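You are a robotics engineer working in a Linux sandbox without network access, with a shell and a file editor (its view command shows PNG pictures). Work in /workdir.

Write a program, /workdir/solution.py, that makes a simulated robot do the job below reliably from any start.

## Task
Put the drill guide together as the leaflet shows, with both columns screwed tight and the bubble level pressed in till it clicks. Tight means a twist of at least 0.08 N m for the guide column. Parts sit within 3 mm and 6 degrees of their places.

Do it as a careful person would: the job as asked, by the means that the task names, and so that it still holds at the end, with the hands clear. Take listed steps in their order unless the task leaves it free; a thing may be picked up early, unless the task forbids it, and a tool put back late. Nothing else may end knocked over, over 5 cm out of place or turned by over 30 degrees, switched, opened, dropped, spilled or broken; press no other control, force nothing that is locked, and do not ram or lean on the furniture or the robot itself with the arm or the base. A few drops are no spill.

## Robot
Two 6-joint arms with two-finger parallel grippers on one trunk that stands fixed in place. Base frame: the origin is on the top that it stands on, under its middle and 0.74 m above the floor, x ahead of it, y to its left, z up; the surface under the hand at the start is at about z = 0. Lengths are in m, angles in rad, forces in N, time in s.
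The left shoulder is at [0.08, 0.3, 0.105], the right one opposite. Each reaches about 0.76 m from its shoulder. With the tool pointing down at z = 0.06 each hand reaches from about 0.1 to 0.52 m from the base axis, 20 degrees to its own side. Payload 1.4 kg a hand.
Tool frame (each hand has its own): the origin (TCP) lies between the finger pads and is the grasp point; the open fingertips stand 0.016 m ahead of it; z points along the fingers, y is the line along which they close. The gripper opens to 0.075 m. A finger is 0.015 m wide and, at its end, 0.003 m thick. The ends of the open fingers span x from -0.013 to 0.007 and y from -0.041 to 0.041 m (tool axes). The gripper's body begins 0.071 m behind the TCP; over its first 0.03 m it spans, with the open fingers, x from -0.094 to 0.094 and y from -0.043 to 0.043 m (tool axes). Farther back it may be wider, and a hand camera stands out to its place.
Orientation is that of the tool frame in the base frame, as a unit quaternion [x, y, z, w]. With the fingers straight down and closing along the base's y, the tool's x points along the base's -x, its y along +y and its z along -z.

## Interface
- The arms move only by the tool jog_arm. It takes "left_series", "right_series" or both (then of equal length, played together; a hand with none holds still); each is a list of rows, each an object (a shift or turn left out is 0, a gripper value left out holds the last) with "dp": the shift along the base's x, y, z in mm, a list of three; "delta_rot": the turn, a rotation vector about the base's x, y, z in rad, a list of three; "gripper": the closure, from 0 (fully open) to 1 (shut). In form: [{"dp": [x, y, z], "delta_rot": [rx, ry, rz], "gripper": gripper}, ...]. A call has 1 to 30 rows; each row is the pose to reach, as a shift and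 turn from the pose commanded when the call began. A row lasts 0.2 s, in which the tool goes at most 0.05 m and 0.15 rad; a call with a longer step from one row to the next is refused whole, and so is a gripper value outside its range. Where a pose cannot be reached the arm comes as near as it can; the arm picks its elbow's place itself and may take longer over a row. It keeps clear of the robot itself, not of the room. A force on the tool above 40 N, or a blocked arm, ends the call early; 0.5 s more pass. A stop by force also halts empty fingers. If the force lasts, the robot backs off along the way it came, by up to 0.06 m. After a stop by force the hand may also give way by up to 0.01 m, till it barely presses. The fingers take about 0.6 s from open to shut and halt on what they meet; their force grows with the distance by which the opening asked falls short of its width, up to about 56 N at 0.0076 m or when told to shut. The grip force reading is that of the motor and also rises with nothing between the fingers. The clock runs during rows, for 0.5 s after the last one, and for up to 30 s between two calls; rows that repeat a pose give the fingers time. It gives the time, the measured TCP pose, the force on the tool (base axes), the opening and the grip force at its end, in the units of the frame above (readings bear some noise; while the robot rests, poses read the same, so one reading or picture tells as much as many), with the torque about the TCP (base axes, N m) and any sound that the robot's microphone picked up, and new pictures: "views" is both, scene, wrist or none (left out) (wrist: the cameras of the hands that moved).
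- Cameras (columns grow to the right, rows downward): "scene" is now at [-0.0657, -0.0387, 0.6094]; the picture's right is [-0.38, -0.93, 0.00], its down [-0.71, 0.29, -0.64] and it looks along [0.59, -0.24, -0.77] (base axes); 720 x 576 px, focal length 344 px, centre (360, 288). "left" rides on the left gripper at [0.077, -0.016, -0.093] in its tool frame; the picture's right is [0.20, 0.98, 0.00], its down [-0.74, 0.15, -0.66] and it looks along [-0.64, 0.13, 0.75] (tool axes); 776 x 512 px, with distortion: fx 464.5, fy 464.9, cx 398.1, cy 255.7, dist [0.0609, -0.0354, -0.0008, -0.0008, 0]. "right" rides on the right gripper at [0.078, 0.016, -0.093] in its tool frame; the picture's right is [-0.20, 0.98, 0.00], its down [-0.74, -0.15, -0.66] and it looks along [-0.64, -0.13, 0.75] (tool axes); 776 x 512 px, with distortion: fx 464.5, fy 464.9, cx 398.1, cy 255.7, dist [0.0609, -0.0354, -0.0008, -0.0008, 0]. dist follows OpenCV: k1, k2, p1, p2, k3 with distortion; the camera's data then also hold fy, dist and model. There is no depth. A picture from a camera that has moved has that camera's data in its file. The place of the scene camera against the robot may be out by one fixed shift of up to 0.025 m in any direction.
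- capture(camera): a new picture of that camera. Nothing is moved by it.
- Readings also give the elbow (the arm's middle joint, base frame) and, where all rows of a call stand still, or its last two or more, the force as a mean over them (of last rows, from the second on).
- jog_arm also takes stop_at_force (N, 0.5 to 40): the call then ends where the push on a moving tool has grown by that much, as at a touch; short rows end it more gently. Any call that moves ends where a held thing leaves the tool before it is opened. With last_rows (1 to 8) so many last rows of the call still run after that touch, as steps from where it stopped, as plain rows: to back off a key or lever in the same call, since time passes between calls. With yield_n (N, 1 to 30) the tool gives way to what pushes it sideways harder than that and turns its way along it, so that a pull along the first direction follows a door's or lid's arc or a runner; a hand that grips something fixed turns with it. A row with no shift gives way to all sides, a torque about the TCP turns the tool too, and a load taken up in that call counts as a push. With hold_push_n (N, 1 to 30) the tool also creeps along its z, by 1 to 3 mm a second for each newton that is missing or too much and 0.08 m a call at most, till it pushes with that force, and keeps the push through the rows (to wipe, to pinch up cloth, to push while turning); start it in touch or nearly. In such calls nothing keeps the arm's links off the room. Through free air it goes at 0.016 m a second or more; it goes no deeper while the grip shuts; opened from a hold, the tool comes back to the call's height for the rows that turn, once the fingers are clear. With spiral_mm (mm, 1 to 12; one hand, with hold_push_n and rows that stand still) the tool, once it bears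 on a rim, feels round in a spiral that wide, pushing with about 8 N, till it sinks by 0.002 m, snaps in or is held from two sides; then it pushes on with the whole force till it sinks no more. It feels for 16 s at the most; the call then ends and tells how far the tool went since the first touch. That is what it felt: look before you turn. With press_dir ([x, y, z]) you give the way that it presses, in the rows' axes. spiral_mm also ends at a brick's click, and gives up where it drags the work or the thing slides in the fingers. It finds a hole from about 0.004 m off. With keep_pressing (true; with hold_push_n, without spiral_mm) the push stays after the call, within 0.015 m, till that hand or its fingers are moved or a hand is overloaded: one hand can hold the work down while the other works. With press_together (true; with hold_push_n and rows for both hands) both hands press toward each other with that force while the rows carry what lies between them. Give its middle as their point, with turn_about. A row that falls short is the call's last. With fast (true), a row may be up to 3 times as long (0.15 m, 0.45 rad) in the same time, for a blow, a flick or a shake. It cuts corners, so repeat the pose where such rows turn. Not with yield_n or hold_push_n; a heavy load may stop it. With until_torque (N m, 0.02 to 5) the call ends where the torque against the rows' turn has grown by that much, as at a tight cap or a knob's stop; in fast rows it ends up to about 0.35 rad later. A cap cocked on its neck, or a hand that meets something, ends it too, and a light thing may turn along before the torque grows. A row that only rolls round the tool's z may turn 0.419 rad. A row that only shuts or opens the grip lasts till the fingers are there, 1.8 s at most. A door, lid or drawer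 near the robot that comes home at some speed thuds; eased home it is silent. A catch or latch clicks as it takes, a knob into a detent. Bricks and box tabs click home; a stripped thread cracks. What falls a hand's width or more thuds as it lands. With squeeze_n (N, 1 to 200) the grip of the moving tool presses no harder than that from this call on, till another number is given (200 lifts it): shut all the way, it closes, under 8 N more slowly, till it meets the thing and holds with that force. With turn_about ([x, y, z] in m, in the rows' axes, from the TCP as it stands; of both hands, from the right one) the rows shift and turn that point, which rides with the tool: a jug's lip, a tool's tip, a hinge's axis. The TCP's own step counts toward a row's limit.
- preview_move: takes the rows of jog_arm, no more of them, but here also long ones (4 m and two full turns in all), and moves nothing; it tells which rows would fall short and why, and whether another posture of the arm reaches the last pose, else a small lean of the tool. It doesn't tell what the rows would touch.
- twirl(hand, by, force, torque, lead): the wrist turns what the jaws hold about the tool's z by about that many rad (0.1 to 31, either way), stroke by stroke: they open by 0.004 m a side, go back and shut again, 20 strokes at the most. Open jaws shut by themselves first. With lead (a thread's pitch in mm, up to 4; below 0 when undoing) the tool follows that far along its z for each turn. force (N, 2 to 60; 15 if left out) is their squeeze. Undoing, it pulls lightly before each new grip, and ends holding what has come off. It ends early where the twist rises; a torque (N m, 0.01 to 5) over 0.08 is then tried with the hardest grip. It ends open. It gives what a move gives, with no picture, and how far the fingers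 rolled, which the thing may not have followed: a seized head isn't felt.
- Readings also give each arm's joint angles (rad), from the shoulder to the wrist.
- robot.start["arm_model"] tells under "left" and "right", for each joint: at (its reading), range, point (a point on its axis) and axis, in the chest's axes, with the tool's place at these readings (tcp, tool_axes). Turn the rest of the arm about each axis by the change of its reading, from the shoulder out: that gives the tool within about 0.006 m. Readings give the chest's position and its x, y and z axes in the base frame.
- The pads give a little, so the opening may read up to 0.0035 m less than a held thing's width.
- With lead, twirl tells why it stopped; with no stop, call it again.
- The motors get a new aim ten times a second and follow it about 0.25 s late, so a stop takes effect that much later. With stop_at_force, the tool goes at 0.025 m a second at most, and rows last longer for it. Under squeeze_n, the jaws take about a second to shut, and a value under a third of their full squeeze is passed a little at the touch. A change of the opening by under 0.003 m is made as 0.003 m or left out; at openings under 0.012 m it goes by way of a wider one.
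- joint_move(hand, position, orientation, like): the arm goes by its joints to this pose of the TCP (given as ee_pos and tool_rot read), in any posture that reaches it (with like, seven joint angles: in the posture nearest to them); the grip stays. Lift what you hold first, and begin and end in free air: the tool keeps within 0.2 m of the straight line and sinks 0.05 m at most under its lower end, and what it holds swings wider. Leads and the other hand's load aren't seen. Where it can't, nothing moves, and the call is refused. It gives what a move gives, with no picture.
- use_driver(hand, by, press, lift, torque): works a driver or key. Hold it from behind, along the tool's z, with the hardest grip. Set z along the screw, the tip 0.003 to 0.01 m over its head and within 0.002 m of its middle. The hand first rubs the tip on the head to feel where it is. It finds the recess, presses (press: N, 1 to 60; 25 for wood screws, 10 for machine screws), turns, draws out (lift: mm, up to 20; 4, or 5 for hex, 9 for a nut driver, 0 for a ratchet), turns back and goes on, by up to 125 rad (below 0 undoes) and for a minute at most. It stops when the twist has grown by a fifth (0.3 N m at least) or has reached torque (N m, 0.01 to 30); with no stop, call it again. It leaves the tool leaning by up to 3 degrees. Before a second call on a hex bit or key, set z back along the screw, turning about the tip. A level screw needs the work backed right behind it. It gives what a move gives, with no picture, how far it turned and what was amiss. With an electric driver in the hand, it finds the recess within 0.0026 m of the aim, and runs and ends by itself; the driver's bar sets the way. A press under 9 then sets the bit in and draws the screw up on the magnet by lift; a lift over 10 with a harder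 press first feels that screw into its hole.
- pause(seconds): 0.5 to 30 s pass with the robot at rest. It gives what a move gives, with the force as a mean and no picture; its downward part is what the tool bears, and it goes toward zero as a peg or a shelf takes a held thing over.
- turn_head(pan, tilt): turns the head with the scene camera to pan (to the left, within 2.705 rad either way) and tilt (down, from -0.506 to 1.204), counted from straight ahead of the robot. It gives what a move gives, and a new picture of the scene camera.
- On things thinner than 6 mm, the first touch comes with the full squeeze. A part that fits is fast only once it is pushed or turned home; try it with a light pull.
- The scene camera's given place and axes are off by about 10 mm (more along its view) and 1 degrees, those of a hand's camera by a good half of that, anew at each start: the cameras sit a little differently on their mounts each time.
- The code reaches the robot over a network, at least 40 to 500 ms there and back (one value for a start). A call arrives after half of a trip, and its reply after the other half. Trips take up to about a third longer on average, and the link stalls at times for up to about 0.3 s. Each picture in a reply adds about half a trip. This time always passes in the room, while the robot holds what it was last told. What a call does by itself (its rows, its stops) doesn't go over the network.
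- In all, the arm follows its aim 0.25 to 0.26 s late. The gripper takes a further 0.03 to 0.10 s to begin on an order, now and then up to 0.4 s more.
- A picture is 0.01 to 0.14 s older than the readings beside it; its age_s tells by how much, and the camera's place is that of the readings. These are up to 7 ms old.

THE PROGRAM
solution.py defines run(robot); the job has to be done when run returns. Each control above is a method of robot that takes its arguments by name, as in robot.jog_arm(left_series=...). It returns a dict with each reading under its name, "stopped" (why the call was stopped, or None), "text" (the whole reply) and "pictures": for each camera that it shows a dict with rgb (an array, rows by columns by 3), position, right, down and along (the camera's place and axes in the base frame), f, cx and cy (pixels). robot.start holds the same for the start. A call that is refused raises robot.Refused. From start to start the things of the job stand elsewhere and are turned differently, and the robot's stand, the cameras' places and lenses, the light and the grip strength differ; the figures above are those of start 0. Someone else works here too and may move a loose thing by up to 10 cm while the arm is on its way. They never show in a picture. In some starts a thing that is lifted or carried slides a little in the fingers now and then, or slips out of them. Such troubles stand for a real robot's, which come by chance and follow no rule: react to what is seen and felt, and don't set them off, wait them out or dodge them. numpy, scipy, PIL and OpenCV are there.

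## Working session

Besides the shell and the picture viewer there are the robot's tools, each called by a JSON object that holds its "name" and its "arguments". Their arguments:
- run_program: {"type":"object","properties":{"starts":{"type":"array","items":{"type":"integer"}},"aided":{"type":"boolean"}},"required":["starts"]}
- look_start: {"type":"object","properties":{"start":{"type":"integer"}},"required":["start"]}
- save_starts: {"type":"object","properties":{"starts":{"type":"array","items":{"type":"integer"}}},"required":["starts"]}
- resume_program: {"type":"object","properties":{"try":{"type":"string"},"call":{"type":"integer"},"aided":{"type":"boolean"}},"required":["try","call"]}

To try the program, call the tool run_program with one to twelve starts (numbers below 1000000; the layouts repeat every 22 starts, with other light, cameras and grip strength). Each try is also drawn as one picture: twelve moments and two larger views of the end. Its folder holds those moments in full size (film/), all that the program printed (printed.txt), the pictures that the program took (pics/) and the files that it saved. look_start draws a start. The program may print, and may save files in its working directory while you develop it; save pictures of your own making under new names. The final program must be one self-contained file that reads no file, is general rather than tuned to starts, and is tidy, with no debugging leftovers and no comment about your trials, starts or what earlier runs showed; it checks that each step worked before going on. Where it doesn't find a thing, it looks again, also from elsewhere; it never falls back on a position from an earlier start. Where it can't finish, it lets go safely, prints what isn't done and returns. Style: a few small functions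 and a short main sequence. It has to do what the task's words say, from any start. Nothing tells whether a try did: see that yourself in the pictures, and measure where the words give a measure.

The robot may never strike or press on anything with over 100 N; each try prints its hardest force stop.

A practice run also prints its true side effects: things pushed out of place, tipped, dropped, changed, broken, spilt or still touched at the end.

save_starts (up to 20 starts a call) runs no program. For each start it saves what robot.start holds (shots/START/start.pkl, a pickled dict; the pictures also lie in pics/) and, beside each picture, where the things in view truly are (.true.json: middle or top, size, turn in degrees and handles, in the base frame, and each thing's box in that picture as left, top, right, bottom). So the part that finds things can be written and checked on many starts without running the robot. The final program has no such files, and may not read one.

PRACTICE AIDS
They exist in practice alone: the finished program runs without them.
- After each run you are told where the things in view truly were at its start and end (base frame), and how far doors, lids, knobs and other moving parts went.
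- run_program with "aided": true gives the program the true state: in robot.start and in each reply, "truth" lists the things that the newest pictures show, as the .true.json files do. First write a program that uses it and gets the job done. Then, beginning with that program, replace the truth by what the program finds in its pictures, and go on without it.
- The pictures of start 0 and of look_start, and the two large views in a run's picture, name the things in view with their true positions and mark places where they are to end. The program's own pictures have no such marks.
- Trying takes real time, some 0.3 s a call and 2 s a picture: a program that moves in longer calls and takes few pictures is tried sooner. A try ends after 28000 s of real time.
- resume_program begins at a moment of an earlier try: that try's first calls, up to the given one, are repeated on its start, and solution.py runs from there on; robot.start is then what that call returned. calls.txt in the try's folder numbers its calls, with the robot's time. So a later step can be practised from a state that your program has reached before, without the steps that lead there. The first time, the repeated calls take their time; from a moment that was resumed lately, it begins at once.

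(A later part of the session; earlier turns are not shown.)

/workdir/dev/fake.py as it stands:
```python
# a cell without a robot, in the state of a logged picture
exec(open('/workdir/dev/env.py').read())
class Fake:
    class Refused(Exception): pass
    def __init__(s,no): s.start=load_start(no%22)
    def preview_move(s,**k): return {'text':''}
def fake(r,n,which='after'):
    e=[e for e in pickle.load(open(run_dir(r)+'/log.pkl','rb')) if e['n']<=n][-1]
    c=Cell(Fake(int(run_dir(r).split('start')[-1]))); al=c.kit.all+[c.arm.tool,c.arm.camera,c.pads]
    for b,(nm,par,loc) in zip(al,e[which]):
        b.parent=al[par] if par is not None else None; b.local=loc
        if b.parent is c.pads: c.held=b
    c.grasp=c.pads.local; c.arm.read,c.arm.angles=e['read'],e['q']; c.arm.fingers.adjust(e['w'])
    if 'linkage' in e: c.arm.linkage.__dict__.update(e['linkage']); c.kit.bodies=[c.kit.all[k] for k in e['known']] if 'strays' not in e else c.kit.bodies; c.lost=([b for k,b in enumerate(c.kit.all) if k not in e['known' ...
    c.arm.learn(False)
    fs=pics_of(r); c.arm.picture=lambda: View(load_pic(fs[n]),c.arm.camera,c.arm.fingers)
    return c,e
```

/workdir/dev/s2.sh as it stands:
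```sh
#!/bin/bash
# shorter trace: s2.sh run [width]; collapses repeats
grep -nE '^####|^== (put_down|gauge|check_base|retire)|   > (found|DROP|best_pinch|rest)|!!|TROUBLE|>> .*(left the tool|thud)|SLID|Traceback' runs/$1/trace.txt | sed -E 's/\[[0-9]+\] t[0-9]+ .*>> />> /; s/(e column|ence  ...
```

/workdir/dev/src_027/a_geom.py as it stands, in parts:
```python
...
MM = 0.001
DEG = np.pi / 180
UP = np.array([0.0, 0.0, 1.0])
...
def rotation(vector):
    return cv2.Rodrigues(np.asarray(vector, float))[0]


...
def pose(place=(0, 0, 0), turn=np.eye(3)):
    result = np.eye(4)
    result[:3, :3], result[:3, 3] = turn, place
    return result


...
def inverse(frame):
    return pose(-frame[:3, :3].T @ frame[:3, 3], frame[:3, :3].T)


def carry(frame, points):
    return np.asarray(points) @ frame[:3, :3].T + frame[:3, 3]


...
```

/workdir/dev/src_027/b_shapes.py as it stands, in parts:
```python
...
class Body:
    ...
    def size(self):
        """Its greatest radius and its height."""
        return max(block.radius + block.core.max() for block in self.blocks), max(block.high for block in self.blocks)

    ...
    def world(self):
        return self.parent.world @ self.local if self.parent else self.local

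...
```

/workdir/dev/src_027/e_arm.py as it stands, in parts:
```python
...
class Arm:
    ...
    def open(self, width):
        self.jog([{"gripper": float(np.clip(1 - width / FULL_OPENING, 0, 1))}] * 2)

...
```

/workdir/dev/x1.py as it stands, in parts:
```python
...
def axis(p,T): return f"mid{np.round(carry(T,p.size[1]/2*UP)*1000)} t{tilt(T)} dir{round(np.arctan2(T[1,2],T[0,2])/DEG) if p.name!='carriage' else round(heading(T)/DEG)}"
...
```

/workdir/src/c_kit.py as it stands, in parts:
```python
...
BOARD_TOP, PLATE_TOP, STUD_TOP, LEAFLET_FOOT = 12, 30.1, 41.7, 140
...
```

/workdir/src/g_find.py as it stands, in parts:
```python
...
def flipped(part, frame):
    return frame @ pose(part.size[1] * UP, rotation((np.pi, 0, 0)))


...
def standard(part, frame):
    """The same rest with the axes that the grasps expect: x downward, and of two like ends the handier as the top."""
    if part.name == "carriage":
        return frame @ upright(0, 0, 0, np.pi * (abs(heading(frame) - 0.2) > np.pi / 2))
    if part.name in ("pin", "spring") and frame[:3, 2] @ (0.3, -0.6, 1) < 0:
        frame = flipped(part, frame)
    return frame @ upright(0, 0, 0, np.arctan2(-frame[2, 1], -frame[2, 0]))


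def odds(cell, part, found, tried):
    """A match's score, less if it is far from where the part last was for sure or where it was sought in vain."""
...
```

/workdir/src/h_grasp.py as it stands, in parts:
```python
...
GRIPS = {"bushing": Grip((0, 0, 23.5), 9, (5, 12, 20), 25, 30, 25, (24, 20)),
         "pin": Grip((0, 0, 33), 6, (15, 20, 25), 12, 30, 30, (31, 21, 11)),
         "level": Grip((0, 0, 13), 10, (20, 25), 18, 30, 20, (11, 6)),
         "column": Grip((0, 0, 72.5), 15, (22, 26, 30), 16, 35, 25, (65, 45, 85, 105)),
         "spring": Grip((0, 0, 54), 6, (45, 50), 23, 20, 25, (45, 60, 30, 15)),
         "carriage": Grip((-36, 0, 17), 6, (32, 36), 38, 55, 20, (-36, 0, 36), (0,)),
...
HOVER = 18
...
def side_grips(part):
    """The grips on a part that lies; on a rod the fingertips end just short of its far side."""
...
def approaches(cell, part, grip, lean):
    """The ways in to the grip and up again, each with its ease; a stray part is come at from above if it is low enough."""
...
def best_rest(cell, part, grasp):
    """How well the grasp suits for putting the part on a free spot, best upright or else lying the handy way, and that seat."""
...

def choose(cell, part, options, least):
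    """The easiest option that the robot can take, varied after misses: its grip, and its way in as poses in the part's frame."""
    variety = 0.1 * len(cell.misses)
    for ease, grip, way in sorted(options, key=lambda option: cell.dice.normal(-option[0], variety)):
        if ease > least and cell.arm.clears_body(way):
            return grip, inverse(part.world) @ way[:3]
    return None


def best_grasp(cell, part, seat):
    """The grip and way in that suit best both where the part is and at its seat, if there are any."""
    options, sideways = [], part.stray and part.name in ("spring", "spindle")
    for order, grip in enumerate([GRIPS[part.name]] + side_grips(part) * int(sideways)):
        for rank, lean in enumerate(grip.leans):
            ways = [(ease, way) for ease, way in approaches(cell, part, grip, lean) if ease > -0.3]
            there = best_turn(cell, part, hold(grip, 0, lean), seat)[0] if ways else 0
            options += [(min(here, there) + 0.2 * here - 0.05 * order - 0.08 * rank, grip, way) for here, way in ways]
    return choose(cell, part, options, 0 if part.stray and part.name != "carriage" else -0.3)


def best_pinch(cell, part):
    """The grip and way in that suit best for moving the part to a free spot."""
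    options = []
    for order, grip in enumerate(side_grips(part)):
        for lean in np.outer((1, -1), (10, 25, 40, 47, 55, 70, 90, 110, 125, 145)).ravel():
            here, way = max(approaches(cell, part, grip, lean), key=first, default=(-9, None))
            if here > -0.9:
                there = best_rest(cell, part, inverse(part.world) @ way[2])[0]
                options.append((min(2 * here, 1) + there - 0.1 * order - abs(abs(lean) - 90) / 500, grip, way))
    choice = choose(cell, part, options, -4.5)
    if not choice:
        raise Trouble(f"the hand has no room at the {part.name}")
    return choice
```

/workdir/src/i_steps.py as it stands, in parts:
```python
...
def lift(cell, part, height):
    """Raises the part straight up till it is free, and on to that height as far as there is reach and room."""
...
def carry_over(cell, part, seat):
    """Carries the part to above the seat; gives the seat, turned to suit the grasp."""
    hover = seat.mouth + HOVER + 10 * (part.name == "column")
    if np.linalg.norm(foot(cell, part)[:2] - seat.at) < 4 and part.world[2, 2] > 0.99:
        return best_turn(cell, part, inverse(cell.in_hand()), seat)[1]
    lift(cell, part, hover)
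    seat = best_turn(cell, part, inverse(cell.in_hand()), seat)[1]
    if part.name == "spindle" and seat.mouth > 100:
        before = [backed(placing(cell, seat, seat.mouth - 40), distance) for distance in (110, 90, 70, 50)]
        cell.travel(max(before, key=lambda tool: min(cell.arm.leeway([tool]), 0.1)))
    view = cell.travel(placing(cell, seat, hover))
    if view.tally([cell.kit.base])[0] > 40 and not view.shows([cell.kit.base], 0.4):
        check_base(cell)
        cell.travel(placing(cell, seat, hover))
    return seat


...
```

```bash
cd /workdir; cat > /tmp/k9.py <<'E'
exec(open('/workdir/dev/fake.py').read())
r,n=sys.argv[1],int(sys.argv[2])
c,e=fake(r,n); part=[b for b in c.kit.all if b.stray and b.name==sys.argv[3]][0]; c.lost=None
print(axis(part,part.world))
if len(sys.argv)>4: GRIPS[part.name]=GRIPS[part.name]._replace(sides=eval(sys.argv[4]))
for order,grip in enumerate(side_grips(part)):
    out=[]
    for lean in np.outer((1, -1), (10, 25, 40, 47, 55, 70, 90, 110, 125, 145)).ravel():
        here,way=max(approaches(c,part,grip,lean),key=first,default=(-9,None))
        if here>-0.9: out.append(f"{lean}:{here:.2f}/{best_rest(c,part,inverse(part.world)@way[2])[0]:.1f}")
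    print(grip.point[2],*out)
E
python /tmp/k9.py 028_start37 15 pin '(31,21,11,37,5)'; python /tmp/k9.py 028_start31 71 column '(65,45,85,105,125,140)'; grep -n 'pic' runs/028_start35/trace.txt | sed -n 50,60p | cut -c1-60
```

```text
180:  pic50 find tcp[413.5 -38.4 129.7] off[ 5.4 -5.3 -4.7] 
183:  pic51 find tcp[429.2 -91.3 149.9] off[ 2.3 -0.8 -6.1] 
186:  pic52 find tcp[429.1 -91.4 149.9] off[ 2.2 -0.9 -6.1] 
196:  pic53 find tcp[ 438.5 -142.4  150.1] off[-2.2  0.9 -5.
199:  pic54 find tcp[413.6 -36.7 130. ] off[ 5.5 -5.3 -4.5] 
202:  pic55 find tcp[429.  -93.  149.2] off[ 2.4 -1.1 -6.2] 
205:  pic56 find tcp[429.  -93.1 149.2] off[ 2.4 -1.2 -6.2] 
215:  pic57 find tcp[ 438.5 -143.7  152.4] off[-2.3  0.7 -5.
218:  pic58 find tcp[412.  -37.8 129.2] off[ 5.4 -5.  -4.4] 
221:  pic59 find tcp[429.9 -91.5 148.4] off[ 2.  -1.  -6.1] 
224:  pic60 find tcp[430.  -91.7 148.6] off[ 2.1 -1.2 -5.9] Traceback (most recent call last):
  File "/tmp/k9.py", line 4, in <module>
    print(axis(part,part.world))
          ^^^^
NameError: name 'axis' is not defined
Traceback (most recent call last):
  File "/tmp/k9.py", line 4, in <module>
    print(axis(part,part.world))
          ^^^^
NameError: name 'axis' is not defined
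```

```bash
cd /workdir; sed -i 's/^print(axis(part,part.world))/print(np.round(part.middle*1000),part.world[:3,2])/' /tmp/k9.py; python /tmp/k9.py 028_start37 15 pin '(31,21,11,37,5)'; python /tmp/k9.py 028_start31 71 column '(65,45,85,105,125,140)'; python /tmp/k9.py 028_start35 53 pin
```

```text
[ 337. -176.   18.] [-0.88 -0.48 -0.  ]
31 -40:-0.82/1.0 -47:-0.37/1.0 -55:-0.06/0.3 -70:-0.37/-0.3 -90:-0.62/-0.2
21 -47:-0.38/1.0 -55:-0.49/-1.1 -70:-0.58/-0.3
11
37 -40:-0.82/1.0 -47:-0.37/1.0 -55:-0.06/1.0 -70:0.42/-0.3 -90:-0.45/-0.2
5
[ 312. -142.   19.] [ 0.5  -0.86 -0.  ]
65 90:-0.71/-0.2
45
85
105 55:-0.67/1.0 70:-0.43/-0.2 90:-0.43/-0.2 110:-0.71/-0.2 -55:-0.77/1.0 -70:-0.66/-0.8
125 47:-0.65/1.0 55:-0.02/1.0 70:0.23/-0.2 90:0.82/-0.2 110:0.06/-0.2 125:-0.31/-1.0 -55:-0.25/1.0 -70:0.12/-0.8 -90:-0.45/-0.2
140 47:-0.37/1.0 55:-0.03/1.0 70:0.22/-0.2 90:0.82/-0.2 110:0.05/-0.2 125:-0.31/-1.0 -70:0.11/-0.8 -90:-0.45/-0.2
[447.  11.  -0.] [-0.71 -0.7  -0.01]
31
21
11
```

```bash
cd /workdir; cp -r src dev/src_028; python - <<'E'
import re
def sub(f,a,b):
    s=open(f).read(); assert s.count(a)==1,(f,a,s.count(a)); open(f,'w').write(s.replace(a,b))
sub('src/g_find.py','''        frame = flipped(part, frame)
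    return frame @''','''        frame = flipped(part, frame)
    if np.linalg.norm(frame[:2, 2]) * part.size[1] < 5 * MM:
        half, plumb = part.size[1] / 2 * UP, rotation(np.cross(frame[:3, 2], np.sign(frame[2, 2]) * UP))
        return pose(carry(frame, half), plumb @ frame[:3, :3]) @ pose(-half)
    return frame @''')
sub('src/h_grasp.py','(31, 21, 11)','(31, 21, 11, 37, 5)')
sub('src/h_grasp.py','(65, 45, 85, 105)','(65, 45, 85, 105, 125, 25)')
sub('src/h_grasp.py','''                options.append((min(2 * here, 1) + there - 0.1 * order - abs(abs(lean) - 90) / 500, grip, way))''','''                room = min(4 * here, 1) - 0.5 * (here < 0)
                options.append((room + there - 0.1 * order - abs(abs(lean) - 90) / 500, grip, way))''')
sub('src/h_grasp.py','''choice = choose(cell, part, options, -4.5)''','''choice = choose(cell, part, options, -5, 0.3)''')
sub('src/h_grasp.py','''def choose(cell, part, options, least):''','''def choose(cell, part, options, least, variety):''')
sub('src/h_grasp.py','''    variety = 0.1 * len(cell.misses)
''','''    variety *= len(cell.misses)
''')
sub('src/h_grasp.py','''part.name != "carriage" else -0.3)''','''part.name != "carriage" else -0.3, 0.1)''')
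sub('src/i_steps.py','''    lift(cell, part, hover)
''','''    lift(cell, part, max(hover, PLATE_TOP + HOVER + 6 * (part.world[2, 2] < 0.9)))
''')
E
cat >> /tmp/k9.py <<'E'
g,w=best_pinch(c,part); print('chosen',g.point,round(np.arccos(-w[2][2,2])/DEG))
print(standard(part,pose((0,0,.012),rotation((.05,.02,1.)))))
E
python /tmp/k9.py 028_start37 15 pin | tail -5; python /tmp/k9.py 028_start31 71 column | tail -5
./b.sh dev/x2.py
```

```text
chosen (0, 0, 37) 70
[[ 0.54 -0.84  0.    0.  ]
 [ 0.84  0.54 -0.   -0.  ]
 [ 0.    0.    1.    0.01]
 [ 0.    0.    0.    1.  ]]
chosen (0, 0, 125) 90
[[ 0.77  0.64  0.04  0.  ]
 [-0.64  0.77 -0.03  0.  ]
 [-0.05 -0.    1.    0.01]
 [ 0.    0.    0.    1.  ]]
```

{"name": "run_program", "arguments": {"starts": [40,41,42,43,44,45,46,47,48,49,50,51], "aided": true}}

```text
start 40: the program ran to its end; ended at 1117 s after 635 calls; force stops 0; side effects: none; picture: runs/029_start40/film.png
truly, at the start (base frame, m): drill guide base middle [0.406, -0.109, 0.033], turned 3.0 degrees; guide bushing middle [0.197, -0.214, 0.026], turned 3.0 degrees; fence pin middle [0.249, -0.211, 0.033], turned 3.0 degrees; fence pin middle [0.295, -0.208, 0.033], turned 3.0 degrees; return spring middle [0.22, -0.148, 0.047], turned 3.0 degrees; return spring middle [0.285, -0.144, 0.047], turned 3.0 degrees; guide carriage middle [0.588, -0.14, 0.024], turned 3.0 degrees; drill spindle middle [0.603, -0.059, 0.079], turned 3.0 degrees; bubble level middle [0.552, -0.199, 0.02], turned 3.0 degrees; guide column middle [0.179, -0.088, 0.087], turned 3.0 degrees; guide column middle [0.254, -0.083, 0.087], turned 3.0 degrees; drill guide parts board middle [0.408, -0.139, 0.013], turned 3.0 degrees; drill guide leaflet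 middle [0.438, 0.161, 0.133], turned -6.0 degrees; bit stand middle [0.603, -0.059, 0.043], turned 3.0 degrees
truly, at the end (base frame, m): drill guide base middle [0.406, -0.109, 0.033], turned 3.0 degrees; guide bushing middle [0.406, -0.109, 0.041], turned 4.0 degrees; fence pin middle [0.38, -0.075, 0.049], turned 4.0 degrees; fence pin middle [0.428, -0.071, 0.049], turned 4.0 degrees; return spring middle [0.358, -0.111, 0.077], turned 4.0 degrees; return spring middle [0.454, -0.107, 0.077], turned -6.0 degrees; guide carriage middle [0.406, -0.109, 0.124], turned 3.0 degrees; drill spindle middle [0.406, -0.11, 0.109], turned 54.0 degrees; bubble level middle [0.408, -0.143, 0.044], turned -1.0 degrees; guide column middle [0.358, -0.112, 0.117], turned 8.0 degrees; guide column middle [0.454, -0.106, 0.117], turned -3.0 degrees; drill guide leaflet middle [0.438, 0.161, 0.133], turned -6.0 degrees; drill guide parts board middle [0.408, -0.139, 0.013], turned 3.0 degrees; bit stand middle [0.604, -0.059, 0.043], turned 3.0 degrees
real 2312 cpu 121 pics 209

start 41: the program ran to its end; ended at 1076 s after 714 calls; force stops 0; side effects: none; picture: runs/029_start41/film.png
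truly, at the start (base frame, m): drill guide base middle [0.406, -0.089, 0.033], turned -4.0 degrees; guide bushing middle [0.184, -0.164, 0.026], turned -4.0 degrees; fence pin middle [0.236, -0.168, 0.033], turned -4.0 degrees; fence pin middle [0.282, -0.172, 0.033], turned -4.0 degrees; return spring middle [0.216, -0.102, 0.047], turned -4.0 degrees; return spring middle [0.281, -0.107, 0.047], turned -4.0 degrees; guide carriage middle [0.582, -0.145, 0.024], turned -4.0 degrees; drill spindle middle [0.608, -0.066, 0.079], turned -4.0 degrees; bubble level middle [0.538, -0.197, 0.02], turned -4.0 degrees; guide column middle [0.184, -0.037, 0.087], turned -4.0 degrees; guide column middle [0.259, -0.042, 0.087], turned -4.0 degrees; drill guide leaflet middle [0.4, 0.167, 0.133], turned 10.0 degrees; drill guide parts board middle [0.403, -0.119, 0.013], turned -4.0 degrees; bit stand middle [0.608, -0.067, 0.043], turned -4.0 degrees
truly, at the end (base frame, m): drill guide base middle [0.406, -0.089, 0.033], turned -4.0 degrees; guide bushing middle [0.406, -0.089, 0.041], turned -16.0 degrees; fence pin middle [0.385, -0.052, 0.049], turned -14.0 degrees; fence pin middle [0.433, -0.055, 0.049], turned -13.0 degrees; return spring middle [0.357, -0.085, 0.077], turned -13.0 degrees; return spring middle [0.454, -0.093, 0.077], turned -19.0 degrees; guide carriage middle [0.406, -0.09, 0.124], turned -4.0 degrees; drill spindle middle [0.406, -0.089, 0.109], turned 32.0 degrees; bubble level middle [0.403, -0.123, 0.044], turned -4.0 degrees; guide column middle [0.358, -0.085, 0.117], turned -13.0 degrees; guide column middle [0.454, -0.093, 0.117], turned -29.0 degrees; drill guide leaflet middle [0.4, 0.167, 0.133], turned 10.0 degrees; drill guide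 parts board middle [0.404, -0.119, 0.013], turned -4.0 degrees; bit stand middle [0.608, -0.067, 0.043], turned -4.0 degrees
real 2372 cpu 197 pics 243

start 42: the program ran to its end; ended at 999 s after 658 calls; force stops 0; side effects: none; picture: runs/029_start42/film.png
truly, at the start (base frame, m): drill guide base middle [0.408, -0.093, 0.033], turned -2.0 degrees; guide bushing middle [0.19, -0.176, 0.026], turned -2.0 degrees; fence pin middle [0.242, -0.178, 0.033], turned -2.0 degrees; fence pin middle [0.288, -0.18, 0.033], turned -2.0 degrees; return spring middle [0.219, -0.113, 0.047], turned -2.0 degrees; return spring middle [0.284, -0.116, 0.047], turned -2.0 degrees; guide carriage middle [0.586, -0.143, 0.024], turned -2.0 degrees; drill spindle middle [0.61, -0.063, 0.079], turned -2.0 degrees; bubble level middle [0.544, -0.197, 0.02], turned -2.0 degrees; guide column middle [0.185, -0.049, 0.087], turned -2.0 degrees; guide column middle [0.26, -0.052, 0.087], turned -2.0 degrees; drill guide leaflet middle [0.495, 0.158, 0.133], turned 12.0 degrees; drill guide parts board middle [0.407, -0.123, 0.013], turned -2.0 degrees; bit stand middle [0.61, -0.064, 0.043], turned -2.0 degrees
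truly, at the end (base frame, m): drill guide base middle [0.409, -0.094, 0.033], turned -3.0 degrees; guide bushing middle [0.409, -0.094, 0.041], turned -11.0 degrees; fence pin middle [0.386, -0.056, 0.049], turned -13.0 degrees; fence pin middle [0.434, -0.059, 0.049], turned -12.0 degrees; return spring middle [0.362, -0.092, 0.077], turned -14.0 degrees; return spring middle [0.457, -0.095, 0.077], turned -22.0 degrees; guide carriage middle [0.409, -0.094, 0.124], turned -2.0 degrees; drill spindle middle [0.409, -0.093, 0.109], turned 59.0 degrees; bubble level middle [0.407, -0.128, 0.044], turned -3.0 degrees; guide column middle [0.361, -0.091, 0.117], turned -11.0 degrees; guide column middle [0.457, -0.096, 0.117], turned -20.0 degrees; drill guide leaflet middle [0.495, 0.158, 0.133], turned 12.0 degrees; drill guide parts board middle [0.407, -0.123, 0.013], turned -2.0 degrees; bit stand middle [0.609, -0.064, 0.043], turned -2.0 degrees
real 2178 cpu 121 pics 220

start 43: the program ran to its end; ended at 287 s after 115 calls; force stops 0; side effects: none; picture: runs/029_start43/film.png
truly, at the start (base frame, m): drill guide base middle [0.407, -0.09, 0.033], turned -3.0 degrees; return spring middle [0.283, -0.112, 0.047], turned -3.0 degrees; guide carriage middle [0.585, -0.14, 0.024], turned -3.0 degrees; guide column middle [0.184, -0.045, 0.087], turned -3.0 degrees; drill guide leaflet middle [0.41, 0.164, 0.133], turned 7.0 degrees; drill guide parts board middle [0.406, -0.12, 0.013], turned -3.0 degrees; bit stand middle [0.608, -0.061, 0.043], turned -3.0 degrees; pack bottom shell middle [0.466, 0.121, -0.183], turned 0.0 degrees; battery parts board middle [0.466, 0.091, -0.188], turned 0.0 degrees
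truly, at the end (base frame, m): drill guide base middle [0.407, -0.09, 0.033], turned -3.0 degrees; guide bushing middle [0.407, -0.09, 0.041], turned -73.0 degrees; fence pin middle [0.359, -0.145, 0.018], turned -92.0 degrees; return spring middle [0.283, -0.112, 0.047], turned -3.0 degrees; guide carriage middle [0.585, -0.14, 0.024], turned -3.0 degrees; drill spindle middle [0.608, -0.06, 0.079], turned -3.0 degrees; bubble level middle [0.542, -0.194, 0.02], turned -3.0 degrees; guide column middle [0.259, -0.048, 0.087], turned -3.0 degrees; drill guide leaflet middle [0.41, 0.164, 0.133], turned 7.0 degrees; drill guide parts board middle [0.406, -0.12, 0.013], turned -3.0 degrees; bit stand middle [0.608, -0.061, 0.043], turned -3.0 degrees; pack bottom shell middle [0.466, 0.121, -0.183], turned 0.0 degrees; battery parts board middle [0.466, 0.091, -0.188], turned 0.0 degrees
fence pin : the hand has no room at the pin
real 517 cpu 126 pics 47

start 44: the program ran to its end; ended at 1015 s after 687 calls; force stops 0; side effects: none; picture: runs/029_start44/film.png
truly, at the start (base frame, m): drill guide base middle [0.415, -0.108, 0.033], turned -4.0 degrees; guide bushing middle [0.195, -0.185, 0.026], turned -4.0 degrees; fence pin middle [0.247, -0.189, 0.033], turned -4.0 degrees; fence pin middle [0.293, -0.192, 0.033], turned -4.0 degrees; return spring middle [0.226, -0.123, 0.047], turned -4.0 degrees; return spring middle [0.291, -0.127, 0.047], turned -4.0 degrees; guide carriage middle [0.592, -0.161, 0.024], turned -4.0 degrees; drill spindle middle [0.617, -0.082, 0.079], turned -4.0 degrees; bubble level middle [0.549, -0.215, 0.02], turned -4.0 degrees; guide column middle [0.193, -0.058, 0.087], turned -4.0 degrees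; guide column middle [0.268, -0.063, 0.087], turned -4.0 degrees; drill guide leaflet middle [0.451, 0.154, 0.133], turned 9.0 degrees; drill guide parts board middle [0.413, -0.137, 0.013], turned -4.0 degrees; bit stand middle [0.617, -0.083, 0.043], turned -4.0 degrees
truly, at the end (base frame, m): drill guide base middle [0.416, -0.107, 0.033], turned -4.0 degrees; guide bushing middle [0.416, -0.107, 0.041], turned -14.0 degrees; fence pin middle [0.394, -0.07, 0.049], turned -13.0 degrees; fence pin middle [0.442, -0.073, 0.049], turned -14.0 degrees; return spring middle [0.368, -0.105, 0.077], turned -15.0 degrees; return spring middle [0.464, -0.112, 0.077], turned -14.0 degrees; guide carriage middle [0.416, -0.107, 0.124], turned -4.0 degrees; drill spindle middle [0.415, -0.108, 0.109], turned 55.0 degrees; bubble level middle [0.413, -0.141, 0.044], turned -13.0 degrees; guide column middle [0.368, -0.104, 0.117], turned -9.0 degrees; guide column middle [0.464, -0.111, 0.117], turned -21.0 degrees; drill guide leaflet middle [0.451, 0.154, 0.133], turned 9.0 degrees; drill guide parts board middle [0.414, -0.138, 0.013], turned -4.0 degrees; bit stand middle [0.618, -0.083, 0.043], turned -4.0 degrees
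real 2213 cpu 130 pics 233

start 45: the program ran to its end; ended at 2090 s after 970 calls; force stops 0; side effects: none; picture: runs/029_start45/film.png
truly, at the start (base frame, m): drill guide base middle [0.405, -0.108, 0.033], turned -2.0 degrees; guide bushing middle [0.187, -0.192, 0.026], turned -2.0 degrees; fence pin middle [0.239, -0.194, 0.033], turned -2.0 degrees; fence pin middle [0.285, -0.195, 0.033], turned -2.0 degrees; return spring middle [0.216, -0.129, 0.047], turned -2.0 degrees; return spring middle [0.281, -0.131, 0.047], turned -2.0 degrees; guide carriage middle [0.583, -0.157, 0.024], turned -2.0 degrees; drill spindle middle [0.606, -0.077, 0.079], turned -2.0 degrees; bubble level middle [0.541, -0.211, 0.02], turned -2.0 degrees; guide column middle [0.181, -0.065, 0.087], turned -2.0 degrees; guide column middle [0.256, -0.067, 0.087], turned -2.0 degrees; drill guide leaflet middle [0.484, 0.152, 0.133], turned -1.0 degrees; drill guide parts board middle [0.404, -0.138, 0.013], turned -2.0 degrees; bit stand middle [0.606, -0.077, 0.043], turned -2.0 degrees
truly, at the end (base frame, m): drill guide base middle [0.405, -0.108, 0.033], turned -2.0 degrees; guide bushing middle [0.406, -0.108, 0.041], turned -72.0 degrees; fence pin middle [0.383, -0.071, 0.049], turned -11.0 degrees; fence pin middle [0.431, -0.073, 0.049], turned -13.0 degrees; return spring middle [0.357, -0.106, 0.077], turned -13.0 degrees; return spring middle [0.454, -0.109, 0.077], turned -80.0 degrees; guide carriage middle [0.406, -0.108, 0.124], turned -2.0 degrees; drill spindle middle [0.406, -0.109, 0.109], turned 58.0 degrees; bubble level middle [0.404, -0.142, 0.044], turned -10.0 degrees; guide column middle [0.357, -0.106, 0.117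], turned -7.0 degrees; guide column middle [0.453, -0.11, 0.117], turned -19.0 degrees; drill guide leaflet middle [0.484, 0.152, 0.133], turned -1.0 degrees; drill guide parts board middle [0.404, -0.138, 0.013], turned -2.0 degrees; bit stand middle [0.607, -0.078, 0.043], turned -2.0 degrees
real 3712 cpu 798 pics 356

start 46: the program ran to its end; ended at 1024 s after 665 calls; force stops 0; side effects: none; picture: runs/029_start46/film.png
truly, at the start (base frame, m): drill guide base middle [0.405, -0.112, 0.033], turned 0.0 degrees; guide carriage middle [0.585, -0.153, 0.024], turned 0.0 degrees; drill guide leaflet middle [0.505, 0.168, 0.133], turned 18.0 degrees; drill guide parts board middle [0.405, -0.142, 0.013], turned 0.0 degrees; bit stand middle [0.604, -0.073, 0.043], turned 0.0 degrees; pack bottom shell middle [0.466, 0.121, -0.183], turned 0.0 degrees; battery parts board middle [0.466, 0.091, -0.188], turned 0.0 degrees; contact carrier middle [0.631, 0.186, -0.176], turned 0.0 degrees
truly, at the end (base frame, m): drill guide base middle [0.405, -0.112, 0.033], turned 0.0 degrees; guide bushing middle [0.405, -0.112, 0.041], turned -10.0 degrees; fence pin middle [0.429, -0.076, 0.049], turned -8.0 degrees; return spring middle [0.357, -0.111, 0.077], turned -11.0 degrees; return spring middle [0.452, -0.112, 0.077], turned -20.0 degrees; guide carriage middle [0.405, -0.112, 0.124], turned 0.0 degrees; drill spindle middle [0.404, -0.113, 0.109], turned 50.0 degrees; bubble level middle [0.405, -0.146, 0.044], turned 0.0 degrees; guide column middle [0.357, -0.112, 0.117], turned -7.0 degrees; guide column middle [0.453, -0.112, 0.117], turned -17.0 degrees; drill guide leaflet middle [0.505, 0.168, 0.133], turned 18.0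 degrees; drill guide parts board middle [0.405, -0.142, 0.013], turned 0.0 degrees; bit stand middle [0.605, -0.074, 0.043], turned 0.0 degrees; pack bottom shell middle [0.466, 0.121, -0.183], turned 0.0 degrees; battery parts board middle [0.466, 0.091, -0.188], turned 0.0 degrees; contact carrier middle [0.631, 0.186, -0.176], turned 0.0 degrees
real 2219 cpu 159 pics 224

start 47: the program ran to its end; ended at 948 s after 664 calls; force stops 0; side effects: none; picture: runs/029_start47/film.png
truly, at the start (base frame, m): drill guide base middle [0.409, -0.118, 0.033], turned 0.0 degrees; guide bushing middle [0.195, -0.212, 0.026], turned 0.0 degrees; fence pin middle [0.247, -0.211, 0.033], turned 0.0 degrees; fence pin middle [0.293, -0.211, 0.033], turned 0.0 degrees; return spring middle [0.221, -0.147, 0.047], turned 0.0 degrees; return spring middle [0.286, -0.147, 0.047], turned 0.0 degrees; guide carriage middle [0.589, -0.159, 0.024], turned 0.0 degrees; drill spindle middle [0.609, -0.079, 0.079], turned 0.0 degrees; bubble level middle [0.55, -0.216, 0.02], turned 0.0 degrees; guide column middle [0.184, -0.085, 0.087], turned 0.0 degrees; guide column middle [0.259, -0.084, 0.087], turned 0.0 degrees; drill guide leaflet middle [0.425, 0.13, 0.133], turned 16.0 degrees; drill guide parts board middle [0.409, -0.148, 0.013], turned 0.0 degrees; bit stand middle [0.609, -0.079, 0.043], turned 0.0 degrees
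truly, at the end (base frame, m): drill guide base middle [0.409, -0.118, 0.033], turned 0.0 degrees; guide bushing middle [0.409, -0.119, 0.041], turned 0.0 degrees; fence pin middle [0.385, -0.083, 0.049], turned 0.0 degrees; fence pin middle [0.433, -0.083, 0.049], turned 0.0 degrees; return spring middle [0.362, -0.118, 0.077], turned -10.0 degrees; return spring middle [0.456, -0.118, 0.077], turned -10.0 degrees; guide carriage middle [0.409, -0.119, 0.124], turned 0.0 degrees; drill spindle middle [0.409, -0.119, 0.109], turned 50.0 degrees; bubble level middle [0.409, -0.152, 0.044], turned 11.0 degrees; guide column middle [0.361, -0.119, 0.117], turned 5.0 degrees; guide column middle [0.457, -0.118, 0.117], turned -18.0 degrees; drill guide leaflet middle [0.425, 0.13, 0.133], turned 16.0 degrees; drill guide parts board middle [0.409, -0.148, 0.013], turned 0.0 degrees; bit stand middle [0.609, -0.079, 0.043], turned 0.0 degrees
real 2154 cpu 122 pics 226

start 48: the program ran to its end; ended at 993 s after 685 calls; force stops 0; side effects: none; picture: runs/029_start48/film.png
truly, at the start (base frame, m): drill guide base middle [0.403, -0.122, 0.033], turned -1.0 degrees; return spring middle [0.279, -0.146, 0.047], turned -1.0 degrees; guide carriage middle [0.582, -0.168, 0.024], turned -1.0 degrees; drill guide leaflet middle [0.442, 0.156, 0.133], turned 4.0 degrees; drill guide parts board middle [0.402, -0.152, 0.013], turned -1.0 degrees; bit stand middle [0.604, -0.089, 0.043], turned -1.0 degrees; pack bottom shell middle [0.466, 0.121, -0.183], turned 0.0 degrees; battery parts board middle [0.466, 0.091, -0.188], turned 0.0 degrees; contact carrier middle [0.631, 0.186, -0.176], turned 0.0 degrees
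truly, at the end (base frame, m): drill guide base middle [0.403, -0.122, 0.033], turned -2.0 degrees; guide bushing middle [0.403, -0.122, 0.041], turned -12.0 degrees; return spring middle [0.354, -0.12, 0.077], turned -12.0 degrees; return spring middle [0.45, -0.123, 0.077], turned -23.0 degrees; guide carriage middle [0.403, -0.122, 0.124], turned -2.0 degrees; drill spindle middle [0.403, -0.122, 0.109], turned 50.0 degrees; bubble level middle [0.402, -0.156, 0.044], turned -1.0 degrees; guide column middle [0.355, -0.12, 0.117], turned -8.0 degrees; guide column middle [0.451, -0.123, 0.117], turned -20.0 degrees; drill guide leaflet middle [0.442, 0.156, 0.133], turned 4.0 degrees; drill guide parts board middle [0.402, -0.152, 0.013], turned -2.0 degrees; bit stand middle [0.604, -0.089, 0.043], turned -1.0 degrees; pack bottom shell middle [0.466, 0.121, -0.183], turned 0.0 degrees; battery parts board middle [0.466, 0.091, -0.188], turned 0.0 degrees; contact carrier middle [0.631, 0.186, -0.176], turned 0.0 degrees
real 2170 cpu 136 pics 231

start 49: the program ran to its end; ended at 1577 s after 838 calls; force stops 0; side effects: none; picture: runs/029_start49/film.png
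truly, at the start (base frame, m): drill guide base middle [0.404, -0.102, 0.033], turned 3.0 degrees; guide bushing middle [0.194, -0.204, 0.026], turned 3.0 degrees; fence pin middle [0.246, -0.202, 0.033], turned 3.0 degrees; fence pin middle [0.292, -0.199, 0.033], turned 3.0 degrees; return spring middle [0.218, -0.139, 0.047], turned 3.0 degrees; return spring middle [0.283, -0.136, 0.047], turned 3.0 degrees; guide carriage middle [0.586, -0.134, 0.024], turned 3.0 degrees; drill spindle middle [0.602, -0.053, 0.079], turned 3.0 degrees; bubble level middle [0.549, -0.192, 0.02], turned 3.0 degrees; guide column middle [0.178, -0.078, 0.087], turned 3.0 degrees; guide column middle [0.253, -0.074, 0.087], turned 3.0 degrees; drill guide leaflet middle [0.459, 0.148, 0.133], turned 5.0 degrees; drill guide parts board middle [0.406, -0.132, 0.013], turned 3.0 degrees; bit stand middle [0.602, -0.054, 0.043], turned 3.0 degrees
truly, at the end (base frame, m): drill guide base middle [0.405, -0.102, 0.033], turned 3.0 degrees; guide bushing middle [0.405, -0.101, 0.041], turned -8.0 degrees; fence pin middle [0.379, -0.067, 0.049], turned 3.0 degrees; fence pin middle [0.427, -0.065, 0.049], turned -1.0 degrees; return spring middle [0.358, -0.104, 0.077], turned -7.0 degrees; return spring middle [0.453, -0.1, 0.077], turned 22.0 degrees; guide carriage middle [0.405, -0.102, 0.124], turned 3.0 degrees; drill spindle middle [0.405, -0.102, 0.109], turned 52.0 degrees; bubble level middle [0.407, -0.136, 0.044], turned 0.0 degrees; guide column middle [0.357, -0.104, 0.117], turned 3.0 degrees; guide column middle [0.453, -0.099, 0.117], turned 7.0 degrees; drill guide leaflet middle [0.459, 0.148, 0.133], turned 5.0 degrees; drill guide parts board middle [0.406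, -0.132, 0.013], turned 3.0 degrees; bit stand middle [0.603, -0.054, 0.043], turned 3.0 degrees
real 3071 cpu 245 pics 305

start 50: the program ran to its end; ended at 1250 s after 801 calls; force stops 0; side effects: none; picture: runs/029_start50/film.png
truly, at the start (base frame, m): drill guide base middle [0.406, -0.114, 0.033], turned 0.0 degrees; guide bushing middle [0.191, -0.206, 0.026], turned 0.0 degrees; fence pin middle [0.243, -0.206, 0.033], turned 0.0 degrees; fence pin middle [0.289, -0.206, 0.033], turned 0.0 degrees; return spring middle [0.218, -0.142, 0.047], turned 0.0 degrees; return spring middle [0.283, -0.142, 0.047], turned 0.0 degrees; guide carriage middle [0.586, -0.156, 0.024], turned 0.0 degrees; drill spindle middle [0.606, -0.075, 0.079], turned 0.0 degrees; bubble level middle [0.546, -0.212, 0.02], turned 0.0 degrees; guide column middle [0.181, -0.079, 0.087], turned 0.0 degrees; guide column middle [0.256, -0.079, 0.087], turned 0.0 degrees; drill guide parts board middle [0.406, -0.144, 0.013], turned 0.0 degrees; drill guide leaflet middle [0.475, 0.163, 0.133], turned -5.0 degrees; bit stand middle [0.606, -0.076, 0.043], turned 0.0 degrees
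truly, at the end (base frame, m): drill guide base middle [0.407, -0.114, 0.033], turned 0.0 degrees; guide bushing middle [0.406, -0.114, 0.041], turned -10.0 degrees; fence pin middle [0.383, -0.078, 0.049], turned -11.0 degrees; fence pin middle [0.43, -0.078, 0.049], turned -10.0 degrees; return spring middle [0.359, -0.114, 0.077], turned -11.0 degrees; return spring middle [0.454, -0.115, 0.077], turned -30.0 degrees; guide carriage middle [0.407, -0.115, 0.124], turned 0.0 degrees; drill spindle middle [0.406, -0.115, 0.109], turned 53.0 degrees; bubble level middle [0.407, -0.148, 0.044], turned 10.0 degrees; guide column middle [0.359, -0.114, 0.117], turned -21.0 degrees; guide column middle [0.455, -0.114, 0.117], turned -28.0 degrees; drill guide parts board middle [0.407, -0.144, 0.013], turned 0.0 degrees; drill guide leaflet middle [0.475, 0.163, 0.133], turned -5.0 degrees; bit stand middle [0.607, -0.076, 0.043], turned 0.0 degrees
real 2696 cpu 192 pics 288

start 51: the program ran to its end; ended at 1139 s after 660 calls; force stops 0; side effects: none; picture: runs/029_start51/film.png
truly, at the start (base frame, m): drill guide base middle [0.406, -0.095, 0.033], turned 2.0 degrees; guide bushing middle [0.194, -0.192, 0.026], turned 2.0 degrees; fence pin middle [0.246, -0.191, 0.033], turned 2.0 degrees; fence pin middle [0.292, -0.19, 0.033], turned 2.0 degrees; return spring middle [0.219, -0.128, 0.047], turned 2.0 degrees; return spring middle [0.284, -0.126, 0.047], turned 2.0 degrees; guide carriage middle [0.587, -0.132, 0.024], turned 2.0 degrees; drill spindle middle [0.605, -0.051, 0.079], turned 2.0 degrees; bubble level middle [0.549, -0.189, 0.02], turned 2.0 degrees; guide column middle [0.181, -0.066, 0.087], turned 2.0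 degrees; guide column middle [0.255, -0.064, 0.087], turned 2.0 degrees; drill guide leaflet middle [0.446, 0.172, 0.133], turned 6.0 degrees; drill guide parts board middle [0.407, -0.125, 0.013], turned 2.0 degrees; bit stand middle [0.605, -0.051, 0.043], turned 2.0 degrees
truly, at the end (base frame, m): drill guide base middle [0.407, -0.095, 0.033], turned 1.0 degrees; guide bushing middle [0.407, -0.094, 0.041], turned -8.0 degrees; fence pin middle [0.382, -0.059, 0.049], turned 1.0 degrees; fence pin middle [0.43, -0.058, 0.049], turned 1.0 degrees; return spring middle [0.359, -0.096, 0.077], turned -9.0 degrees; return spring middle [0.455, -0.094, 0.077], turned -9.0 degrees; guide carriage middle [0.407, -0.095, 0.124], turned 1.0 degrees; drill spindle middle [0.407, -0.095, 0.109], turned 53.0 degrees; bubble level middle [0.408, -0.129, 0.044], turned 1.0 degrees; guide column middle [0.359, -0.096, 0.117], turned 2.0 degrees; guide column middle [0.455, -0.093, 0.117], turned -18.0 degrees; drill guide leaflet middle [0.446, 0.172, 0.133], turned 6.0 degrees; drill guide parts board middle [0.407, -0.125, 0.013], turned 1.0 degrees; bit stand middle [0.605, -0.051, 0.043], turned 1.0 degrees
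real 2418 cpu 122 pics 223
```

```bash
cd /workdir; for s in 40 41 42 43 44 45 46 47 48 49 50 51; do echo "---- $s"; dev/s2.sh 029_start$s 170 | grep -v '####' | grep -v '== retire'; done
```

```text
---- 40
---- 41
276: >> stopped in row 5 (right hand): the held thing left the tool; the commanded pose is now the measured one
277: !! lift the carriage did not come up
293: > found mid[ 577. -134. 24.] t0 dir-3 TRUE [ 573. -146. 24.] y-7.0 t0 cpu 16
915: >> stopped in row 4 (right hand): the held thing left the tool; the commanded pose is now the measured one
916: !! lift the spindle did not come up
932: > found mid[607. -52. 79.] t0 dir-70 TRUE [609. -67. 79.] y13.0 t1 cpu 44
934:== check_base
963: held [ 4.6 -84.3 99.8] t 3 SLID [ 405. -178. 173.] y32.0 t1
---- 42
879: held [ -0.6 7.5 138.8] t 5 SLID [407. -94. 213.] y59.0 t4
---- 43
99: >> stopped in row 5 (right hand): the held thing left the tool; the commanded pose is now the measured one
100: !! carry_over the arm was stopped on its way
116: > found mid[ 360. -137. 17.] t91 dir0 TRUE [ 240. -174. 33.] y-3.0 t0 | [ 359. -145. 18.] y-92.0 t90 cpu 15
119: !! best_pinch the hand has no room at the pin
135: > found mid[ 360. -137. 18.] t91 dir0 TRUE [ 240. -174. 33.] y-3.0 t0 | [ 359. -145. 18.] y-92.0 t90 cpu 17
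138: !! best_pinch the hand has no room at the pin
154: > found mid[ 360. -137. 17.] t91 dir0 TRUE [ 359. -145. 18.] y-92.0 t90 cpu 16
157: !! best_pinch the hand has no room at the pin
173: > found mid[ 360. -137. 17.] t91 dir0 TRUE [ 359. -145. 18.] y-92.0 t90 cpu 16
176: !! best_pinch the hand has no room at the pin
192: > found mid[ 360. -137. 17.] t91 dir0 TRUE [ 240. -174. 33.] y-3.0 t0 | [ 359. -145. 18.] y-92.0 t90 cpu 17
195: !! best_pinch the hand has no room at the pin
196:TROUBLE the hand has no room at the pin
---- 44
469: held [-227.3 31.7 51.6] t 1 SLID [192. -59. 137.] y-3.0 t1 | [ 464. -111. 117.] y-20.0 t0
500:== gaug[-48 0]
931: held [196.6 36.1 147.6] t 1 SLID [615. -83. 222.] y5.0 t1
938: held [ 6.7 -68.8 104. ] t 2 SLID [ 416. -175. 178.] y55.0 t2
---- 45
272: held [171.2 -44. 47.2] t 6 SLID [ 576. -158. 71.] y-2.0 t6
722: held [ 44.9 -3.2 199.6] t 3 SLID [ 216. -129. 47.] y-2.0 t0 | [ 457. -108. 246.] y-24.0 t4
738: held [ 44.9 -1.7 200.3] t 3 SLID [ 216. -129. 47.] y-2.0 t0 | [ 458. -107. 247.] y-24.0 t4
754: held [ 43.5 -4.9 177.7] t 1 SLID [ 216. -129. 47.] y-2.0 t0 | [ 457. -109. 245.] y-25.0 t5
818: !! leave_seated the spring is not where it should be
908: !! find the spring was not found
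1001: > found mid[413. -58. 57.] t67 dir-54 TRUE [ 216. -129. 47.] y-2.0 t0 | [ 458. -102. 218.] y-32.0 t16 cpu 144
1005: > best_pinch at 45 az 125 lean 55 tool tilt 12 cpu 12.5
1008: !! pick no clear way was found
1086: > found mid[407. -56. 56.] t73 dir-37 TRUE [ 216. -129. 47.] y-2.0 t0 | [ 458. -102. 218.] y-32.0 t16 cpu 141
1090: > best_pinch at 45 az -33 lean 110 tool tilt 39 cpu 4.9
1098: !! pick the spring is not where it should be
1175: > found mid[423. -84. 73.] t70 dir-42 TRUE [ 216. -129. 47.] y-2.0 t0 | [ 458. -102. 218.] y-32.0 t16 cpu 142
1179: > best_pinch at 60 az 138 lean 110 tool tilt 40 cpu 11.6
1188: !! pick the spring is not where it should be
1205: > found mid[ 454. -107. 77.] t0 dir-156 TRUE [ 216. -129. 47.] y-2.0 t0 | [ 454. -109. 77.] y-80.0 t0 cpu 19
1378: held [ 3.7 -46.1 88.1] t 2 SLID [ 407. -157. 164.] y58.0 t3
---- 46
232: !! pick the carriage is not where it should be
248: > found mid[ 563. -135. 25.] t0 dir0 TRUE [ 566. -132. 24.] y0.0 t0 cpu 14
252: > best_pinch at 17 az -1 lean 25 tool tilt 25 cpu 0.8
266:== put_down carriage
267: > rest 1.0 mid[ 485. -219. 24.] t0 dir-1
---- 47
886: held [-10.2 -80.4 104.3] t 2 SLID [ 398. -203. 178.] y49.0 t2
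---- 48
70: !! leave_seated the bushing is not where it should be
86: > found mid[ 404. -122. 40.] t0 dir-159 TRUE bushing [ 403. -121. 41.] y-12.0 t0 cpu 20
---- 49
60: !! leave_seated the bushing is not where it should be
76: > found mid[406. -95. 40.] t0 dir-109 TRUE bushing [ 405. -102. 41.] y-7.0 t0 cpu 20
282: held [170. -44.3 38.4] t 0 SLID [ 577. -137. 62.] y3.0 t0
682: >> stopped in row 6 (right hand): the held thing left the tool; the commanded pose is now the measured one
683: !! lift the spring did not come up
699: > found mid[ 283. -123. 47.] t0 dir-95 TRUE [ 218. -139. 47.] y3.0 t0 | [ 284. -136. 47.] y22.0 t0 cpu 15
721: held [-126.6 -28.6 189.6] t 1 SLID [ 218. -139. 47.] y3.0 t0 | [ 282. -136. 238.] y20.0 t0
746: held [ 42.2 -2.4 199.4] t 2 SLID [ 218. -139. 47.] y3.0 t0 | [454. -98. 246.] y-8.0 t6
783: held [ 43.2 -5.8 201. ] t 5 SLID [ 218. -139. 47.] y3.0 t0 | [458. -97. 246.] y-9.0 t8
848: held [ 38.2 -7.9 200.6] t 8 SLID [ 218. -139. 47.] y3.0 t0 | [455. -98. 245.] y-9.0 t10
876: held [ 48.3 -1.6 202. ] t 0 SLID [ 218. -139. 47.] y3.0 t0 | [460. -96. 246.] y-8.0 t6
877:== put_down spring
878: > rest 1.0 mid[ 367. -217. 47.] t0 dir-69
925: > found mid[ 367. -216. 46.] t0 dir159 TRUE [ 218. -139. 47.] y3.0 t0 | [ 372. -224. 47.] y17.0 t0 cpu 17
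1176: held [193.6 35.7 143.4] t 2 SLID [601. -53. 218.] y13.0 t0
---- 50
63: !! leave_seated the bushing is not where it should be
79: > found mid[ 405. -117. 40.] t0 dir-126 TRUE bushing [ 406. -114. 41.] y-10.0 t0 cpu 17
681: held [ 42.9 -3.7 202.4] t 3 SLID [ 218. -142. 47.] y0.0 t0 | [ 456. -112. 245.] y-32.0 t4
727: held [ 47.8 -2.2 203.2] t 1 SLID [ 218. -142. 47.] y0.0 t0 | [ 459. -110. 246.] y-32.0 t3
770: held [ 48.8 1.6 186.9] t 1 SLID [ 218. -142. 47.] y0.0 t0 | [ 460. -106. 246.] y-33.0 t5
786:== put_down spring
787: > rest 1.0 mid[ 357. -237. 47.] t0 dir-79
793: held [ 38.6 -13.4 185.2] t 11 SLID [ 218. -142. 47.] y0.0 t0 | [ 456. -114. 250.] y-39.0 t11
832: > found mid[ 355. -237. 45.] t0 dir-148 TRUE [ 218. -142. 47.] y0.0 t0 | [ 366. -237. 47.] y-14.0 t0 cpu 16
962: held [-51.8 -1.9 201.6] t 3 SLID [ 359. -111. 247.] y-13.0 t4 | [ 454. -115. 77.] y-30.0 t0
---- 51
```

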